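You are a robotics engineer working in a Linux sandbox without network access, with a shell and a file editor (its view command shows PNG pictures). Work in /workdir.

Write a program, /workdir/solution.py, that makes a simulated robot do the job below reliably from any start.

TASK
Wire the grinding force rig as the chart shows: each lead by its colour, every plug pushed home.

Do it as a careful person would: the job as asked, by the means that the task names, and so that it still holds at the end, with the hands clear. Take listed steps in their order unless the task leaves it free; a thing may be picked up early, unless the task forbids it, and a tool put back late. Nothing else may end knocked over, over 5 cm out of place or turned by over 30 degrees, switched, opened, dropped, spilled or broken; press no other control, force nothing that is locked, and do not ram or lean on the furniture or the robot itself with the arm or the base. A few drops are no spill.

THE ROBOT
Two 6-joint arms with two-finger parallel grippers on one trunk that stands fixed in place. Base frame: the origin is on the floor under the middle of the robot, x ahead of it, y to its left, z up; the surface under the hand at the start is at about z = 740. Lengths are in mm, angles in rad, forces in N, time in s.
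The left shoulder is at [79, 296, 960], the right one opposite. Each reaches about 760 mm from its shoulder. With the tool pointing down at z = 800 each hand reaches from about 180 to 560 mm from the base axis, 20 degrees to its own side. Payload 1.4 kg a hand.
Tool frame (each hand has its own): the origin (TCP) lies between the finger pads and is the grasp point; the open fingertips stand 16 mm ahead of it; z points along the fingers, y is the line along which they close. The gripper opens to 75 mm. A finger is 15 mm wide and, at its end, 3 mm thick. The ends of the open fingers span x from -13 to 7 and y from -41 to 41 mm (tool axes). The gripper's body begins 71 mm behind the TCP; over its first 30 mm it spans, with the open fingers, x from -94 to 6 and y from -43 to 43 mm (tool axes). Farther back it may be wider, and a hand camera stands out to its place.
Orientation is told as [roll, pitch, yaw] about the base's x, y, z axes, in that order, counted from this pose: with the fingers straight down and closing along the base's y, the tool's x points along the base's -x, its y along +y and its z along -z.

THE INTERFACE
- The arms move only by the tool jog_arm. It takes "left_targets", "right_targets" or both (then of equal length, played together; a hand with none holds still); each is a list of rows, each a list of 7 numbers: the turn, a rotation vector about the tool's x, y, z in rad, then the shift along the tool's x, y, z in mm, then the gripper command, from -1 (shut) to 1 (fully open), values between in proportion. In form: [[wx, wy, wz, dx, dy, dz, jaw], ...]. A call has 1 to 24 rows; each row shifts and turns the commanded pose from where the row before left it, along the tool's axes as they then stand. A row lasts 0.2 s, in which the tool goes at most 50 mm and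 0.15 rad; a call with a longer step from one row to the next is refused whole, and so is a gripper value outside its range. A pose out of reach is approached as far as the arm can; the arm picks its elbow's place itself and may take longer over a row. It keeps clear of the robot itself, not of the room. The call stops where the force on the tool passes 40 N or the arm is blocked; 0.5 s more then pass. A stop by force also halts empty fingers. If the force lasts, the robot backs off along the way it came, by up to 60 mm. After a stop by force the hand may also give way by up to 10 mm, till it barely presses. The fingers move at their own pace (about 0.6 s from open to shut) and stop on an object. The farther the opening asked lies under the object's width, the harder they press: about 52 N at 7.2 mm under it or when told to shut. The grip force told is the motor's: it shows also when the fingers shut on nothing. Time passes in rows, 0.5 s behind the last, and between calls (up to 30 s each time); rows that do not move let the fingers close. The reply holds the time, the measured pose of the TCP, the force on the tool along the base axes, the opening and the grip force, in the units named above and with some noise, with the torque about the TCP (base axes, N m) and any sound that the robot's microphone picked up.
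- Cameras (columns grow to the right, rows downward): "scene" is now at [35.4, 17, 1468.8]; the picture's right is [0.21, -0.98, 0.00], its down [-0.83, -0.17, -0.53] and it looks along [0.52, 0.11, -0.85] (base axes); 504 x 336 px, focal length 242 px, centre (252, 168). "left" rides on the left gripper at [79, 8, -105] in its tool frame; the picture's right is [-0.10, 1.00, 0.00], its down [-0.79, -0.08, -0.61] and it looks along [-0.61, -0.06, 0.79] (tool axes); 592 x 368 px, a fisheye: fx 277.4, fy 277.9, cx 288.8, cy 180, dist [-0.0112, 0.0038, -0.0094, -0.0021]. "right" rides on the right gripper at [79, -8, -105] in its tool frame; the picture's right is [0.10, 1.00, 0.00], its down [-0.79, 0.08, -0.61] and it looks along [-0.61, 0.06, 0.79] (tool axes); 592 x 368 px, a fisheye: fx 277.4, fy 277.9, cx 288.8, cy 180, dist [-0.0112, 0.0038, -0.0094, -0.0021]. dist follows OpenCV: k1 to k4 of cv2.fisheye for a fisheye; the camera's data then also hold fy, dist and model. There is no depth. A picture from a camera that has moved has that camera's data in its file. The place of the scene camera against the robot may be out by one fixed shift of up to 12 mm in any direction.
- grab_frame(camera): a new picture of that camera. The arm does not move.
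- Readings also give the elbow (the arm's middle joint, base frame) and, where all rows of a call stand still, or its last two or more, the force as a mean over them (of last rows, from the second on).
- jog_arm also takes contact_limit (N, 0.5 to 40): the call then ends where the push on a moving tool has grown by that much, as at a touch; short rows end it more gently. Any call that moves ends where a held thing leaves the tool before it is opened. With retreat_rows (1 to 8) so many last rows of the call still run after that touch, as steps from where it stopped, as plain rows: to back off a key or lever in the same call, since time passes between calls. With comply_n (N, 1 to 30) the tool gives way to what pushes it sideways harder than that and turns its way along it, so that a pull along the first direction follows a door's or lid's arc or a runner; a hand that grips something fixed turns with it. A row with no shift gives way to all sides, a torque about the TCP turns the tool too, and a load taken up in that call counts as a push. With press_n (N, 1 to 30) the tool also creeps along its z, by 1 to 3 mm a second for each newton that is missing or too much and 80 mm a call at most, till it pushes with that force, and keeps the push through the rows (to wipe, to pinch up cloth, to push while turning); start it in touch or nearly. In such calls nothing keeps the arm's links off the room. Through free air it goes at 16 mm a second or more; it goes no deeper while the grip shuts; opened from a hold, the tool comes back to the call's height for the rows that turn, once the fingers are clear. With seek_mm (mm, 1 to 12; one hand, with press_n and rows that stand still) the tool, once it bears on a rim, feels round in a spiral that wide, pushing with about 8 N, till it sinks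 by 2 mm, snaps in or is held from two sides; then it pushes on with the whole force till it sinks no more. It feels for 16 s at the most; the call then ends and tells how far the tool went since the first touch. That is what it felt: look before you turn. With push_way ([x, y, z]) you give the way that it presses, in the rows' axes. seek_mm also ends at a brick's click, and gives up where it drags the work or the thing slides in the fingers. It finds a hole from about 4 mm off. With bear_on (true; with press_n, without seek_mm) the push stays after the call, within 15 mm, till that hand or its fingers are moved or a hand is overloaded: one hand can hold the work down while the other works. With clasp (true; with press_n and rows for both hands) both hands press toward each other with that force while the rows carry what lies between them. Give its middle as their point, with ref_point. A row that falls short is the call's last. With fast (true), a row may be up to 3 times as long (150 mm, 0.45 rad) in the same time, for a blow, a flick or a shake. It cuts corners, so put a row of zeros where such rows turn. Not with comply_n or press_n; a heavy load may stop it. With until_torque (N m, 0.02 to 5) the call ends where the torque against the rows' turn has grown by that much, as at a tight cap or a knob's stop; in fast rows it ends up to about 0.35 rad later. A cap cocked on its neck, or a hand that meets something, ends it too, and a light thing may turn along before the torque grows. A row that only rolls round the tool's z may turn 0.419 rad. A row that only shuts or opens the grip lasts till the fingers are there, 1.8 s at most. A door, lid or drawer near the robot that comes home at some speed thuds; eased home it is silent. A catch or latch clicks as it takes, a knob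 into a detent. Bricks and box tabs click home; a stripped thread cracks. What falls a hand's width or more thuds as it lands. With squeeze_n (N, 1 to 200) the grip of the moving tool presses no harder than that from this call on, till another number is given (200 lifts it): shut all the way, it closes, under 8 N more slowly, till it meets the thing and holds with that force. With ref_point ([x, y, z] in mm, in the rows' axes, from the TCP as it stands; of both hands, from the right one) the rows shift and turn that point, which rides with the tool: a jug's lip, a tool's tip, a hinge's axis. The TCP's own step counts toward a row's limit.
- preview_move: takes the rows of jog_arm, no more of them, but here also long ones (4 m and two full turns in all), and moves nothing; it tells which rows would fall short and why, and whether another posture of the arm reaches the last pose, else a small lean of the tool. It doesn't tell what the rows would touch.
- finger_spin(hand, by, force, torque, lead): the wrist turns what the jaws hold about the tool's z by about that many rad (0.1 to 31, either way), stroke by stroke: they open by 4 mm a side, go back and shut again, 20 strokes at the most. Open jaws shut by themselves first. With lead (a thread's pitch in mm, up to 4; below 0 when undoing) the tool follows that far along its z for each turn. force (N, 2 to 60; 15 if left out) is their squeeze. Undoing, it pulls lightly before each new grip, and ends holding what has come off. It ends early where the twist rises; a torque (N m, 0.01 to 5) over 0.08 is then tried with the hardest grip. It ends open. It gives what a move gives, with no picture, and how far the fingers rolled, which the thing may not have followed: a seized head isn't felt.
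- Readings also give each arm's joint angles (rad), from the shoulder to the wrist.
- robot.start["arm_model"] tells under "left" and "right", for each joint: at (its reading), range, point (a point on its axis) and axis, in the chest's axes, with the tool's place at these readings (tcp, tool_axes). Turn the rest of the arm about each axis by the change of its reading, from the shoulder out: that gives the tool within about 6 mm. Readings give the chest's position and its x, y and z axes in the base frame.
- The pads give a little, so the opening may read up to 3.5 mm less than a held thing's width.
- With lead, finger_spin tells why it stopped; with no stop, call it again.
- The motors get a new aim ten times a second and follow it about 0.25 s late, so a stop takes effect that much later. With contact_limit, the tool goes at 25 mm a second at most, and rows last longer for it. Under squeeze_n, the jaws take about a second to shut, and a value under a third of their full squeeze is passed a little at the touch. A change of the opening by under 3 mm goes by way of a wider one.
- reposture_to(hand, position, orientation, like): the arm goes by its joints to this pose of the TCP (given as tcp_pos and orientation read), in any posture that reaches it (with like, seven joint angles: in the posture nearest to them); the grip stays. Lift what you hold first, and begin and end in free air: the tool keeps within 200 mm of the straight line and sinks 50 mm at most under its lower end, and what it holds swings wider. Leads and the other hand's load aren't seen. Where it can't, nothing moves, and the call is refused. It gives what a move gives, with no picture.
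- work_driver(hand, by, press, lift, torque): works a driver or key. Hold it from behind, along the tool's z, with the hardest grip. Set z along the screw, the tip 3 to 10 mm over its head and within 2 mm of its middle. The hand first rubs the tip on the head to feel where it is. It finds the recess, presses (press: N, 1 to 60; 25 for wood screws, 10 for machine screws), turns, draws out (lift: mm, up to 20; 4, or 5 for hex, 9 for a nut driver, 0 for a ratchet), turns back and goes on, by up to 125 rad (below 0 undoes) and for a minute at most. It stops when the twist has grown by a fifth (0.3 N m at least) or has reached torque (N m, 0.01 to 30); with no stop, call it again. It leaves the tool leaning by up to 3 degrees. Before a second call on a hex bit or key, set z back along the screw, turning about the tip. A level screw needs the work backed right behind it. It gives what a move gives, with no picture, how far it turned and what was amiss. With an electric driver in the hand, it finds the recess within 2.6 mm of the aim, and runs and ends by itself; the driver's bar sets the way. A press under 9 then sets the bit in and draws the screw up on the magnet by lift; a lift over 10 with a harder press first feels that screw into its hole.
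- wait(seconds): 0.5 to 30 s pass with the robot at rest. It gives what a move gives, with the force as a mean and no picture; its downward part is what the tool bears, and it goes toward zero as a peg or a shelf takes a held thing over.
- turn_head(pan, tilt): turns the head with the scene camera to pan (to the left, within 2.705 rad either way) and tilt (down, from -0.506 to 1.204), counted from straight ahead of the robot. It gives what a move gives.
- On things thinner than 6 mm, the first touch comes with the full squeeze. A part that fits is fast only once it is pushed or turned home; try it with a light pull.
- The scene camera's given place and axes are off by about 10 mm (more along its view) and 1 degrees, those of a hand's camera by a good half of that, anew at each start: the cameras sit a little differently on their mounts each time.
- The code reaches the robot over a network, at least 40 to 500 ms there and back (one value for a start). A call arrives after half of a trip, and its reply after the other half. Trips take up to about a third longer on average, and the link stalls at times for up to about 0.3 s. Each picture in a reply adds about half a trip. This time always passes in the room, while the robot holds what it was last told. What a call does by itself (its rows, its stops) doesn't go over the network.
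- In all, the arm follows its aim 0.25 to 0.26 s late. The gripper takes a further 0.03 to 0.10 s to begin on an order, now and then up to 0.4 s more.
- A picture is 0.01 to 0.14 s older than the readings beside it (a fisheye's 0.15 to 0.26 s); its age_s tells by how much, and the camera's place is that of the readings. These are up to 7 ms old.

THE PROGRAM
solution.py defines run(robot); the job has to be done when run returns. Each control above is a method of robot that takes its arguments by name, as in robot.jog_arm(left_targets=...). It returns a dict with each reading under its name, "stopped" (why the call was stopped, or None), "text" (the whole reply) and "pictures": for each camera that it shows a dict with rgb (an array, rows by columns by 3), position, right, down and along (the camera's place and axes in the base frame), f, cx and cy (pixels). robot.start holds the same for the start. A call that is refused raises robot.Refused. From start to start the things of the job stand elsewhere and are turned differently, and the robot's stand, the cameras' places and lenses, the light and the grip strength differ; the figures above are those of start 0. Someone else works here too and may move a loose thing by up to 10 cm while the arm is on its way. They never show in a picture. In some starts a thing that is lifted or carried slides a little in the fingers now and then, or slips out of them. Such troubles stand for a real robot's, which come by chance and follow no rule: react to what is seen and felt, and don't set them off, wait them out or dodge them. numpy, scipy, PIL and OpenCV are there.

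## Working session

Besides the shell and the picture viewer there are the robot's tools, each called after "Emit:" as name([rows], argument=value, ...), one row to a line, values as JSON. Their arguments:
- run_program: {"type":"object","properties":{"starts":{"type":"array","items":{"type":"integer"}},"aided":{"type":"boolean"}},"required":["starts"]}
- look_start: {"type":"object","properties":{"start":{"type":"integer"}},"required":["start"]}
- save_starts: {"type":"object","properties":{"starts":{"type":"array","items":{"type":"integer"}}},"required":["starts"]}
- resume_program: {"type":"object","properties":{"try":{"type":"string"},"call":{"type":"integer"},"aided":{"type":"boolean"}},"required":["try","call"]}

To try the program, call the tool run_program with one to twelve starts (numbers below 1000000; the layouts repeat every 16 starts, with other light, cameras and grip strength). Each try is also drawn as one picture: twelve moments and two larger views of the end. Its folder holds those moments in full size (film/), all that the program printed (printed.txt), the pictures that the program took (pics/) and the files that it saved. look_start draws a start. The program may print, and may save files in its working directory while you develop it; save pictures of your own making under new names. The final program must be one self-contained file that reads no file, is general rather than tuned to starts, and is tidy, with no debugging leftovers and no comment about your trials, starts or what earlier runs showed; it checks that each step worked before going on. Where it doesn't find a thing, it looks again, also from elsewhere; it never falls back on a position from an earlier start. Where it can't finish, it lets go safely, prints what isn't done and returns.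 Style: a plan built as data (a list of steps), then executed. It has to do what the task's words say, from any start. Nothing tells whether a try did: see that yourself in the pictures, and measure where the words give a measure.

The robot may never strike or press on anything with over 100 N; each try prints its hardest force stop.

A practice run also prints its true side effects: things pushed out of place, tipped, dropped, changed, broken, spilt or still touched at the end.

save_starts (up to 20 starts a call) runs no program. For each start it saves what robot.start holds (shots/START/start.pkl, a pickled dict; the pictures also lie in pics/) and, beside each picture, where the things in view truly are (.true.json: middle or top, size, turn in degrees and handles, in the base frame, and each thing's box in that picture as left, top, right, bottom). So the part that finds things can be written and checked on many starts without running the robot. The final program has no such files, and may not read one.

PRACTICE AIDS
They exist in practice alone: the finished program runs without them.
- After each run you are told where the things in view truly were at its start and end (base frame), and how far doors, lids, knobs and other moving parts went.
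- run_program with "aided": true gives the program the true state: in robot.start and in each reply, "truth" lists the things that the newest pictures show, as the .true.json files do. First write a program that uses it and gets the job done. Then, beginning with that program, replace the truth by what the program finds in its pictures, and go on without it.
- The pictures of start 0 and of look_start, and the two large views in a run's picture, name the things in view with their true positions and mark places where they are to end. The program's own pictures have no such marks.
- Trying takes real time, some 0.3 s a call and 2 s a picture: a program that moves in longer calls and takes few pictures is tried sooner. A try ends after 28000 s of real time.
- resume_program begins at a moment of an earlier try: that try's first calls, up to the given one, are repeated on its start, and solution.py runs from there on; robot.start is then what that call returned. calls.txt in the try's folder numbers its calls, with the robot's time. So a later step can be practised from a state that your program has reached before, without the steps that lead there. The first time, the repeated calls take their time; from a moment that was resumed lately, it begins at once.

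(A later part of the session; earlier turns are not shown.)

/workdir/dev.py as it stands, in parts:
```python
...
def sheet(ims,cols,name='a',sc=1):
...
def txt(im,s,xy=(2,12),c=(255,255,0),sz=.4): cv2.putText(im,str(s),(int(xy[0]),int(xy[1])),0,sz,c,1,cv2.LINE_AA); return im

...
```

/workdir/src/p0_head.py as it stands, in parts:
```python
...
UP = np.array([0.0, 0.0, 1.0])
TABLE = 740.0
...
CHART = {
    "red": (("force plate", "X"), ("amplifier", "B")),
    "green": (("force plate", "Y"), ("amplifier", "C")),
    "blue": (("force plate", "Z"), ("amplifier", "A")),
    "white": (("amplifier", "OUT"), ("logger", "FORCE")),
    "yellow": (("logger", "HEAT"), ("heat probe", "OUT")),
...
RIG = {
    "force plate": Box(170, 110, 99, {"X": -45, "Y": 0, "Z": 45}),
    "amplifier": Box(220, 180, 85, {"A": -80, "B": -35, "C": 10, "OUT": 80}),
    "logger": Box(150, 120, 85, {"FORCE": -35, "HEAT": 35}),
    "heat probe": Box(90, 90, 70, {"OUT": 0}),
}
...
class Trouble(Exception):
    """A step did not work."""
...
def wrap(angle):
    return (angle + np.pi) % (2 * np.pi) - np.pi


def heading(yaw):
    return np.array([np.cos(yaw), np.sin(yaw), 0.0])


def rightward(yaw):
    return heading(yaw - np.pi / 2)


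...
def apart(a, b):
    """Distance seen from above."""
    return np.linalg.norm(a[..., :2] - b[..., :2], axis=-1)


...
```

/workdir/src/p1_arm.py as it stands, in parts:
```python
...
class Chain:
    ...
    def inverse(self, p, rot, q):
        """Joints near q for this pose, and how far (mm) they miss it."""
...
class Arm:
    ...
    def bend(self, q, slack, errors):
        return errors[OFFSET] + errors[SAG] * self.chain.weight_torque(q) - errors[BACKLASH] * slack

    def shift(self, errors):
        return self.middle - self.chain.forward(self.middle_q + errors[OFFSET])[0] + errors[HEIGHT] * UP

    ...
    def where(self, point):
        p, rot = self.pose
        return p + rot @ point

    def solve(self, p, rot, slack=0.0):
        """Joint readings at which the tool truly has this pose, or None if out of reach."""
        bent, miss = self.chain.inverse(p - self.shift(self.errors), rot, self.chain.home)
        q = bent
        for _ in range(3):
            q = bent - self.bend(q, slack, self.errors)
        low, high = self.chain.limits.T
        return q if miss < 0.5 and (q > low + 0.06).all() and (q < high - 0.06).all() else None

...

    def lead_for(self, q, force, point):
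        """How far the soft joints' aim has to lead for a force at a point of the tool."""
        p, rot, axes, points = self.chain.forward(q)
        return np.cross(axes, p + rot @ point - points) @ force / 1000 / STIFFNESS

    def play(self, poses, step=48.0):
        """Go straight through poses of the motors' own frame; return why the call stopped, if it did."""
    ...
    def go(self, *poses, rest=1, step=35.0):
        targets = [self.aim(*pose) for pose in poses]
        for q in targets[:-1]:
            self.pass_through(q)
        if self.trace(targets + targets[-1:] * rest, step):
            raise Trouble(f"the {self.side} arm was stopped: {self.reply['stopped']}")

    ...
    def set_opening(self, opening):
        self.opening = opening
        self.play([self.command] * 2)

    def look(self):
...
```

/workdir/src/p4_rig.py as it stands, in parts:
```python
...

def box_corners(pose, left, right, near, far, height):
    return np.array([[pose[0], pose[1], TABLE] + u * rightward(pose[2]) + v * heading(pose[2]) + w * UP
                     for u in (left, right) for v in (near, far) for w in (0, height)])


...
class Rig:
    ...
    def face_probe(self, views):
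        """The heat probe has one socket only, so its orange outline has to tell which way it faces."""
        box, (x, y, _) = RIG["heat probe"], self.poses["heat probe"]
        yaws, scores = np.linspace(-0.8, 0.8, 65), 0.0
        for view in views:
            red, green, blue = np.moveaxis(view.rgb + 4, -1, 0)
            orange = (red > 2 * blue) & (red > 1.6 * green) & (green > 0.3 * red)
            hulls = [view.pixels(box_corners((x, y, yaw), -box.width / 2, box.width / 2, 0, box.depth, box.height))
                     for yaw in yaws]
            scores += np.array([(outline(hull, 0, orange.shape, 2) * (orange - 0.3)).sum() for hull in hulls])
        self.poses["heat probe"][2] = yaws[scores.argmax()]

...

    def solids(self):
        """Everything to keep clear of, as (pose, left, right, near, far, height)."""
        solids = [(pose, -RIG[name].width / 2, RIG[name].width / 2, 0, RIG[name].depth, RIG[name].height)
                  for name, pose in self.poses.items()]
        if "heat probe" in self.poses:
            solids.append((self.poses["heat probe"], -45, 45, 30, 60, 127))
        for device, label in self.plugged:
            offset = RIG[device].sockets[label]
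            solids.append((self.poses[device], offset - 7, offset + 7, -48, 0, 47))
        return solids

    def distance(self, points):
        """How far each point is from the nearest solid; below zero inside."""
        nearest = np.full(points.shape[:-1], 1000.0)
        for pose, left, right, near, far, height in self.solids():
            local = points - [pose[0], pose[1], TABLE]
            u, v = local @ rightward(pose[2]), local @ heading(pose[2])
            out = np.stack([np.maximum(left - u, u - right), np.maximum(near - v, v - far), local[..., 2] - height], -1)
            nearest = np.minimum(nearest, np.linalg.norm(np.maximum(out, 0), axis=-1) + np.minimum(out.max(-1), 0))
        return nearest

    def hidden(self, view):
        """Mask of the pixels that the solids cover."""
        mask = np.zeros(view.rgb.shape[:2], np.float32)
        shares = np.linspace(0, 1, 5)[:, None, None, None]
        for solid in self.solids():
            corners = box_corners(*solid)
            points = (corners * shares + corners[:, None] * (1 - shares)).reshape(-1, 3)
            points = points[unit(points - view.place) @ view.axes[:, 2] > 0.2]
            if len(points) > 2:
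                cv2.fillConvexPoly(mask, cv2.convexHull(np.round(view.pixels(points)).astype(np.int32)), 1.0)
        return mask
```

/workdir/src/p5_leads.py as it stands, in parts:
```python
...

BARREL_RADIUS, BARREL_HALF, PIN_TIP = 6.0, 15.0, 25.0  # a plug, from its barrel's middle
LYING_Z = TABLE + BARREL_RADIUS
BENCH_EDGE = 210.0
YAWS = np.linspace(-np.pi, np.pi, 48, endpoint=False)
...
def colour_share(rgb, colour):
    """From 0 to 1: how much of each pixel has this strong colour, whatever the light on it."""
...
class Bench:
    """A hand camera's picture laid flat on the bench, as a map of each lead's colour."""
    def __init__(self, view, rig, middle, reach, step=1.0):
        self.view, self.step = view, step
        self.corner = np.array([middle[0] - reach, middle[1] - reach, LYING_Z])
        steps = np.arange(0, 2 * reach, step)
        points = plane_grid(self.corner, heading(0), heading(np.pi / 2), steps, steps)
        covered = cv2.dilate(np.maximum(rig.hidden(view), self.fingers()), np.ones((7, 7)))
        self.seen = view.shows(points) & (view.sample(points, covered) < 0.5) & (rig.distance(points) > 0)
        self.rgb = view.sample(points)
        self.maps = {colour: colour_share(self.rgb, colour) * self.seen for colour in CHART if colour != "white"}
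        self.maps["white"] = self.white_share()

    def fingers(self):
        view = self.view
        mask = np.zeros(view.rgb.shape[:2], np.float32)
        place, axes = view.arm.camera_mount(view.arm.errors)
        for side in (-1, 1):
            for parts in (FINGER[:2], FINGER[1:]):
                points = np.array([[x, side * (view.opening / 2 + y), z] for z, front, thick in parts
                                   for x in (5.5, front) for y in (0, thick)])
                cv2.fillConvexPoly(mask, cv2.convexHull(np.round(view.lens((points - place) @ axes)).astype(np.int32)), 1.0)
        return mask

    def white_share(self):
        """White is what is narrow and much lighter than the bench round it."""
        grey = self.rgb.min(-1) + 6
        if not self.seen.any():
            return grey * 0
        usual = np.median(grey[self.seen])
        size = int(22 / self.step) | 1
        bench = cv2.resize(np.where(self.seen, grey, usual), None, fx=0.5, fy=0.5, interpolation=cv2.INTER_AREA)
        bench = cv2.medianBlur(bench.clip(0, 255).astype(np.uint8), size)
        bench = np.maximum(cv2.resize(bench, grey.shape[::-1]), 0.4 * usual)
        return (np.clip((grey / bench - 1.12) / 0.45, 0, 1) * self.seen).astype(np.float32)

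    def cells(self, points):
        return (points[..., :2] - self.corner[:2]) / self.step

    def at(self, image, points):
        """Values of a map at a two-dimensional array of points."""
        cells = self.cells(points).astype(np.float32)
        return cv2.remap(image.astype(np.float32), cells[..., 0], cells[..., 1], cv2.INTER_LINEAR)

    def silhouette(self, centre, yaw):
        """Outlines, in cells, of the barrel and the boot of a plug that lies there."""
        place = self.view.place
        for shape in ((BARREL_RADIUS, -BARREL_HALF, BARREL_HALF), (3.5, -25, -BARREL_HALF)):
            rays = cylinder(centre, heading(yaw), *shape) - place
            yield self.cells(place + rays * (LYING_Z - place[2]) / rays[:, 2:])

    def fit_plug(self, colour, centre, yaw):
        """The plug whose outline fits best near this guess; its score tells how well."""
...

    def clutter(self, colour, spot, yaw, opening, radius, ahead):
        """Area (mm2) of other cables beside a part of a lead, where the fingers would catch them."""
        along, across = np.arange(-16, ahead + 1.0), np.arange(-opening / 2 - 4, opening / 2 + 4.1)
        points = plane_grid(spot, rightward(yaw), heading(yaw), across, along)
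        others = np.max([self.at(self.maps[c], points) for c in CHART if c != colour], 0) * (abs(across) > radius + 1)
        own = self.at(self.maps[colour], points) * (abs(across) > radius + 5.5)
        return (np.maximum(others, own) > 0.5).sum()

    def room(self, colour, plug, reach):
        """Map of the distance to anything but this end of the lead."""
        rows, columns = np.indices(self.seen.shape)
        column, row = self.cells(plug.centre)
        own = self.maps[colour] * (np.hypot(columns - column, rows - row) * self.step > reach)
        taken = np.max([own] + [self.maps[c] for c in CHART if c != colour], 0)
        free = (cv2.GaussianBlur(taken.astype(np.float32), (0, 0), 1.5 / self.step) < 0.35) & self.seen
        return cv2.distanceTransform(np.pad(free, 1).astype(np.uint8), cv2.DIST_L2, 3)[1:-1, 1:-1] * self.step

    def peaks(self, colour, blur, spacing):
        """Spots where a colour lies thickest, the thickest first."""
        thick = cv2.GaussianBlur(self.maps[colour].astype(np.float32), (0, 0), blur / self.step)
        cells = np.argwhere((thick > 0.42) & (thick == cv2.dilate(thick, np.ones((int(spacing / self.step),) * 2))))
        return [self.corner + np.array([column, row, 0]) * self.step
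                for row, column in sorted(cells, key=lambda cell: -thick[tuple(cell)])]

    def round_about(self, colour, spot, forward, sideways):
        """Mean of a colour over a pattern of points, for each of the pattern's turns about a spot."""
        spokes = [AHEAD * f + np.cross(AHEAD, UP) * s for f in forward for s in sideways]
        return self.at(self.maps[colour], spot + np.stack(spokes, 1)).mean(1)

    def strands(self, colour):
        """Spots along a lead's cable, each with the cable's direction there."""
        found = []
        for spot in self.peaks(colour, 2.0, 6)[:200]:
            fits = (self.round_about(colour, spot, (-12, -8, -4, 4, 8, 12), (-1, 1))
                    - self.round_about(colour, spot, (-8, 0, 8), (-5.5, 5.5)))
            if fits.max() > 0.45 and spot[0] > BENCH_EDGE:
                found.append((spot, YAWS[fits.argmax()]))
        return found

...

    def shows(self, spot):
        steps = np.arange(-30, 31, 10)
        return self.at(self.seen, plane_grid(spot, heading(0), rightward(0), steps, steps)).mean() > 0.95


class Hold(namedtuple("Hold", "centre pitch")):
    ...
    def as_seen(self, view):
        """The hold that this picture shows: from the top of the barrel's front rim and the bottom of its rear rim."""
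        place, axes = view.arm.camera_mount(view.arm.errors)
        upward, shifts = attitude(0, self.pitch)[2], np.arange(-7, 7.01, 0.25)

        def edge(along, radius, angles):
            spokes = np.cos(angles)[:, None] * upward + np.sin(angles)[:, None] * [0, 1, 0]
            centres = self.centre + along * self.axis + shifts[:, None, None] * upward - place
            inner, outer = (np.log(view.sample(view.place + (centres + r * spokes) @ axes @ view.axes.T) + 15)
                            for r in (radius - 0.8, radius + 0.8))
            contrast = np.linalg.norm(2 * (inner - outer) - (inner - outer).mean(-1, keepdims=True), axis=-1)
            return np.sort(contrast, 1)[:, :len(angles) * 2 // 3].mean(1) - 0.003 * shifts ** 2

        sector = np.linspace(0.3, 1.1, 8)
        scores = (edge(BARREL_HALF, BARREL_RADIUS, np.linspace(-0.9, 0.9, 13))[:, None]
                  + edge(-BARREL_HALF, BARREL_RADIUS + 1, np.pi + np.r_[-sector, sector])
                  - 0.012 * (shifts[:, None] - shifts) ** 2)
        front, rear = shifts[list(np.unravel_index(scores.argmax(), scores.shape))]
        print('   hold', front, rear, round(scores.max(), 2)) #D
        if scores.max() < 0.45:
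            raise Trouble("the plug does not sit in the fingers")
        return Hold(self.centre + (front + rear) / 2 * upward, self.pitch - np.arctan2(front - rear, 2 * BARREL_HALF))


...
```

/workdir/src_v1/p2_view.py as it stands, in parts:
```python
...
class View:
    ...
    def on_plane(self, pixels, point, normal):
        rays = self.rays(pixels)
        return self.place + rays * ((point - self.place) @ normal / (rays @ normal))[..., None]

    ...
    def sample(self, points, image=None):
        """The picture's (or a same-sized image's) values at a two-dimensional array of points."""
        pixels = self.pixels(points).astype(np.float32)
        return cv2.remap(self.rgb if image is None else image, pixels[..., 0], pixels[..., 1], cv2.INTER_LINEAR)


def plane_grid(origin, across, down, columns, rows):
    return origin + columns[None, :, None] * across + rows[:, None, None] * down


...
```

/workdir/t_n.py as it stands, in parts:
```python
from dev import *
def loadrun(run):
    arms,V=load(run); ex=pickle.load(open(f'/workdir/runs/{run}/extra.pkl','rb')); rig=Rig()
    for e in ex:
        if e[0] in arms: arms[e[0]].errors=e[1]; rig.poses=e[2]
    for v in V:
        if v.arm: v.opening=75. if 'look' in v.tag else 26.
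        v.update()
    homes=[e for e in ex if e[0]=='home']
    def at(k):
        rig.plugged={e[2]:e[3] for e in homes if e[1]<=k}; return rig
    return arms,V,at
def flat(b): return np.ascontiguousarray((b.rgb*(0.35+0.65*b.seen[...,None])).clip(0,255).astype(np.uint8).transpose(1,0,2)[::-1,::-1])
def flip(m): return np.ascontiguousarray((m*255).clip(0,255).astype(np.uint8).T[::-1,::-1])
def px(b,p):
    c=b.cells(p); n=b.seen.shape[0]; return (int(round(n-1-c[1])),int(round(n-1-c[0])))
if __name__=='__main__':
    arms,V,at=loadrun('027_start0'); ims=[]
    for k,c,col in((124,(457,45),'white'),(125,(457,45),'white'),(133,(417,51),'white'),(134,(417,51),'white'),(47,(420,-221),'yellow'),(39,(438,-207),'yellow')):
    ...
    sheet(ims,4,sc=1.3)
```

```bash
cd /workdir && rm -rf src_v2 && cp -r src src_v2 && python - <<'E'
import re
def sub(f,a,b):
    s=open(f).read(); assert s.count(a)==1,(f,a[:60],s.count(a)); open(f,'w').write(s.replace(a,b))
def between(f,a,b,new):
    s=open(f).read(); i=s.index(a); j=s.index(b,i); open(f,'w').write(s[:i]+new+s[j:])

f='src/p1_arm.py'
between(f,'    def solve(self','    def lead_for','''    def solve(self, p, rot, slack=0.0, exact=True):
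        """Joint readings at which the tool truly has this pose (or nearly, if not exact); None if out of reach."""
        bent, miss = self.chain.inverse(p - self.shift(self.errors), rot, self.chain.home)
        q = bent
        for _ in range(3):
            q = bent - self.bend(q, slack, self.errors)
        within = np.clip(q, *(self.chain.limits + [0.06, -0.06]).T)
        return within if miss + 100 * abs(q - within).max() < (0.5 if exact else 15) else None

    def aim(self, p, rot, slack=0.0, exact=True):
        q = self.solve(p, rot, slack, exact)
        if q is None:
            raise Trouble(f"the {self.side} arm does not reach {np.round(p)}")
        return q

''')
sub(f,"targets = [self.aim(*pose) for pose in poses]","targets = [self.aim(*pose, exact=False) for pose in poses]")
sub(f,'''        self.opening = opening
        self.play([self.command] * 2)
''','''        """Open or shut the fingers; a stop by force halts them, so they are told again."""
        self.opening = opening
        for _ in range(3):
            if not self.play([self.command] * 2):
                break
''')

f='src/p4_rig.py'
sub(f,'''def box_corners(pose, left, right, near, far, height):''','''def box_corners(pose, left, right, near, far, low, high):''')
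sub(f,"for w in (0, height)])","for w in (low, high)])")
sub(f,"box.width / 2, 0, box.depth, box.height))","box.width / 2, 0, box.depth, 0, box.height))")
between(f,'    def solids(self)','    def hidden','''    def solids(self):
        """Everything to keep clear of, as (pose, left, right, near, far, low, high)."""
        solids = [(pose, -RIG[name].width / 2, RIG[name].width / 2, 0, RIG[name].depth, 0, RIG[name].height)
                  for name, pose in self.poses.items()]
        if "heat probe" in self.poses:
            solids.append((self.poses["heat probe"], -45, 45, 30, 60, 70, 127))
        for device, label in self.plugged:
            offset = RIG[device].sockets[label]
            solids.append((self.poses[device], offset - 7, offset + 7, -45, 0, 32, 47))
        return solids

    def distance(self, points):
        """How far each point is from the nearest solid or the space under it; below zero inside."""
        nearest = np.full(points.shape[:-1], 1000.0)
        for pose, left, right, near, far, _, high in self.solids():
            local = points - [pose[0], pose[1], TABLE]
            u, v = local @ rightward(pose[2]), local @ heading(pose[2])
            out = np.stack([np.maximum(left - u, u - right), np.maximum(near - v, v - far), local[..., 2] - high], -1)
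            nearest = np.minimum(nearest, np.linalg.norm(np.maximum(out, 0), axis=-1) + np.minimum(out.max(-1), 0))
        return nearest

''')

f='src/p5_leads.py'
between(f,'        self.seen = view.shows(points)','    def fingers(self)','''        self.seen = view.shows(points) & (view.sample(points, covered) < 0.5)
        self.rgb = view.sample(points)
        self.maps = {colour: colour_share(self.rgb, colour) * self.seen for colour in CHART if colour != "white"}
        self.maps["white"] = self.white_share()
        self.hanging = set(rig.plugged.values())
        self.covers = {colour: self.cover(colour) for colour in CHART}

''')
between(f,'    def white_share(self)','    def cells(self','''    def white_share(self):
        """White is what is narrow and much lighter than the bench round it."""
        grey, seen = self.rgb.min(-1) + 6, self.seen.astype(np.float32)
        light, weight = (cv2.GaussianBlur(image, (0, 0), 12 / self.step) for image in (grey * seen, seen))
        bench = np.where(self.seen, grey, light / (weight + 1e-6))
        bench = cv2.resize(bench, None, fx=0.5, fy=0.5, interpolation=cv2.INTER_AREA)
        bench = cv2.medianBlur(bench.clip(0, 255).astype(np.uint8), int(22 / self.step) | 1)
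        excess = (grey / np.maximum(cv2.resize(bench, grey.shape[::-1]), 25) - 1) * seen
        top = cv2.dilate(cv2.GaussianBlur(excess, (0, 0), 1.0 / self.step), np.ones((int(7 / self.step) | 1,) * 2))
        return np.clip((excess / np.maximum(top, 0.4) - 0.25) / 0.5, 0, 1)

    def cover(self, colour):
        """Mask of where a lead may be. A plugged one hangs in the air, nearer to the camera than the map has it."""
        _, labels, stats, _ = cv2.connectedComponentsWithStats((self.maps[colour] > 0.5).astype(np.uint8))
        large = stats[:, cv2.CC_STAT_AREA] * self.step ** 2 > (110 if colour == "white" else 20)
        mask = (large[labels] & (labels > 0)).astype(np.uint8)
        heights = np.arange(0, 38 if colour in self.hanging else 1, 3)
        nadir, scales = self.cells(self.view.place), 1 - heights / (self.view.place[2] - LYING_Z)
        return np.max([cv2.warpAffine(mask, np.c_[k * np.eye(2), (1 - k) * nadir], mask.shape) for k in scales], 0)

    def others(self, colour, among=CHART):
        return np.max([self.covers[other] * (other != colour and other in among) for other in CHART], 0)

''')
between(f,'    def clutter(self','    def peaks(self','''    def clutter(self, colour, spot, yaw, opening, radius, ahead):
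        """Area (mm2) of other cables at a part of a lead, where the fingers would catch them."""
        along, across = np.arange(-16, ahead + 1.0), np.arange(-opening / 2 - 4, opening / 2 + 4.1)
        points = plane_grid(spot, rightward(yaw), heading(yaw), across, along)
        own = self.at(self.maps[colour], points) * (abs(across) > radius + 5.5)
        return (np.maximum(self.at(self.others(colour), points), own) > 0.5).sum()

    def crossed(self, colour, spots):
        """For each of a row of spots, whether another lead hangs across it."""
        return self.at(cv2.dilate(self.others(colour, self.hanging), np.ones((5, 5))), spots[None])[0] > 0.5

    def room(self, taken):
        """Map of the distance to a mask, or to what is not seen."""
        free = np.pad((taken == 0) & self.seen, 1).astype(np.uint8)
        return cv2.distanceTransform(free, cv2.DIST_L2, 3)[1:-1, 1:-1] * self.step

    def beyond(self, colour, spot, reach):
        """Mask of a lead but for its part within reach of a spot."""
        (rows, columns), (column, row) = np.indices(self.seen.shape), self.cells(spot)
        return (self.maps[colour] > 0.5) & (np.hypot(columns - column, rows - row) * self.step > reach)

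''')
between(f,'    def strands(self','    def shows(self','''    def cable(self, colour, spot, yaw):
        """A cable's course from a spot on, followed in steps of 6 mm and across short gaps."""
        course, lost = [spot], 0
        while lost < 6 and len(course) < 75:
            fits = self.round_about(colour, course[-1], (4, 8, 12), (-1.5, 0, 1.5)) - 0.25 * wrap(YAWS - yaw) ** 2
            yaw = YAWS[fits.argmax()]
            course.append(course[-1] + 6 * heading(yaw))
            lost = 0 if fits.max() > 0.3 else lost + 1
        return np.array(course[:len(course) - lost])

    def tail(self, colour, plug):
        """The cable's course from a plug on."""
        return self.cable(colour, plug.centre - BOOT_END * heading(plug.yaw), plug.yaw + np.pi)

    def courses(self, colour):
        """The stretches of a lead's cable that are in view."""
        found = []
        for spot in self.peaks(colour, 2.0, 20)[:20]:
            if spot[0] > BENCH_EDGE and all(apart(course, spot).min() > 10 for course in found):
                yaw = YAWS[self.round_about(colour, spot, (-12, -6, 6, 12), (-1, 1)).argmax()]
                found.append(np.vstack([self.cable(colour, spot, yaw + np.pi)[:0:-1], self.cable(colour, spot, yaw)]))
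        return [course for course in found if len(course) > 10]

    def plugs(self, colour):
        """The loose plugs of a colour, the clearest first."""
        found = []
        for spot in self.peaks(colour, 5.5, 25)[:6]:
            fits = (self.round_about(colour, spot, (-12, -6, 6, 12), (-3, 3))
                    + self.round_about(colour, spot, (-25, -30, -35, -40), (-1, 1))
                    - self.round_about(colour, spot, (32, 37, 42), (-1, 1))
                    - self.round_about(colour, spot, (-8, 0, 8), (-12, 12)))
            plug = self.fit_plug(colour, spot, YAWS[fits.argmax()])
            onward = self.round_about(colour, plug.centre + 15 * heading(plug.yaw), (15, 19, 23), (0,))
            plug = plug._replace(score=plug.score - 0.2 * onward[abs(wrap(YAWS - plug.yaw)) < 1].max())
            new = all(apart(plug.centre, other.centre) > 14 for other in found)
            if new and plug.score > 0.42 and plug.centre[0] > BENCH_EDGE:
                found.append(plug)
        return sorted(found, key=lambda plug: -plug.score)

''')
sub(f,"BARREL_RADIUS, BARREL_HALF, PIN_TIP = 6.0, 15.0, 25.0  #","BARREL_RADIUS, BARREL_HALF, PIN_TIP, BOOT_END = 6.0, 15.0, 25.0, 25.0  #")
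sub(f,"(3.5, -25, -BARREL_HALF)","(3.5, -BOOT_END, -BARREL_HALF)")
sub(f,"if scores.max() < 0.45:","if scores.max() < 0.22:")
E
cat > t_o.py <<'E'
from t_n import *
COL={'red':(255,0,0),'green':(0,220,0),'blue':(40,120,255),'white':(255,255,255),'yellow':(255,255,0)}
def draw(b,rig,k):
    im=flat(b); ov=im.astype(np.float32)
    for c in CHART:
        m=flip(b.covers[c].astype(np.float32))>0; ov[m]=0.6*ov[m]+0.4*np.array(COL[c])
    im=ov.astype(np.uint8).copy()
    for c in CHART:
        for p in b.plugs(c):
            cv2.arrowedLine(im,px(b,p.centre),px(b,p.centre+30*heading(p.yaw)),(255,0,255),1,tipLength=.3); txt(im,f'{p.score:.2f}',np.array(px(b,p.centre))+[0,-10],COL[c])
            for s in b.tail(c,p): cv2.circle(im,px(b,s),1,(0,0,0),-1)
    return txt(im,k)
if __name__=='__main__':
    run=sys.argv[1]; arms,V,at=loadrun(run); ims=[]
    for k in map(int,sys.argv[2].split(',')):
        v=V[k]; c=v.on_plane(np.array([289.,90]),LYING_Z*UP,UP); t=time.time()
        b=Bench(v,at(k),c,260,1.2); ims.append(draw(b,at(k),k)[40:400]); 
    print(time.time()-t)
    sheet(ims,4,sc=1.1)
E
python t_o.py 027_start0 9,10,21,22,39,47,49,52,53,59,94,95,107,133,137,140,142,141,138,77
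```

```text
0.23360419273376465
```

View /workdir/v/a.png

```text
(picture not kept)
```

```bash
cd /workdir && grep -n "def " src/p5_leads.py src/p1_arm.py | wc -l && grep -n "strands\|\.room(\|def cable\|def courses\|exact" src/*.py
```

```text
52
src/p1_arm.py:125:    def solve(self, p, rot, slack=0.0, exact=True):
src/p1_arm.py:126:        """Joint readings at which the tool truly has this pose (or nearly, if not exact); None if out of reach."""
src/p1_arm.py:132:        return within if miss + 100 * abs(q - within).max() < (0.5 if exact else 15) else None
src/p1_arm.py:134:    def aim(self, p, rot, slack=0.0, exact=True):
src/p1_arm.py:135:        q = self.solve(p, rot, slack, exact)
src/p1_arm.py:172:        targets = [self.aim(*pose, exact=False) for pose in poses]
src/p3_rings.py:44:    """Pixel of the exact middle of the ring seen about at a point: where it is most symmetric."""
src/p5_leads.py:152:    def cable(self, colour, spot, yaw):
src/p5_leads.py:166:    def courses(self, colour):
src/p6_job.py:246:        anchor, strands = self.anchor(colour), []
src/p6_job.py:252:            strands += bench.strands(colour)
src/p6_job.py:253:        if not strands:
src/p6_job.py:255:        start = np.mean([spot for spot, _ in strands], 0) if anchor is None else anchor
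src/p6_job.py:256:        spot, yaw = max(strands, key=lambda strand: apart(strand[0], start) % (self.lengths[colour] + 30))
src/p6_job.py:272:        behind = [spot for spot, _ in bench.strands(colour) if apart(spot, guess.centre - 45 * heading(guess.yaw)) < 25]
src/p6_job.py:333:        for spot, yaw in sorted(bench.strands(colour), key=lambda strand: apart(strand[0], plug.centre)):
src/p6_job.py:350:        targets, room = plane_grid(plug.centre, heading(0), rightward(0), steps, steps), bench.room(colour, plug, reach + 50)
```

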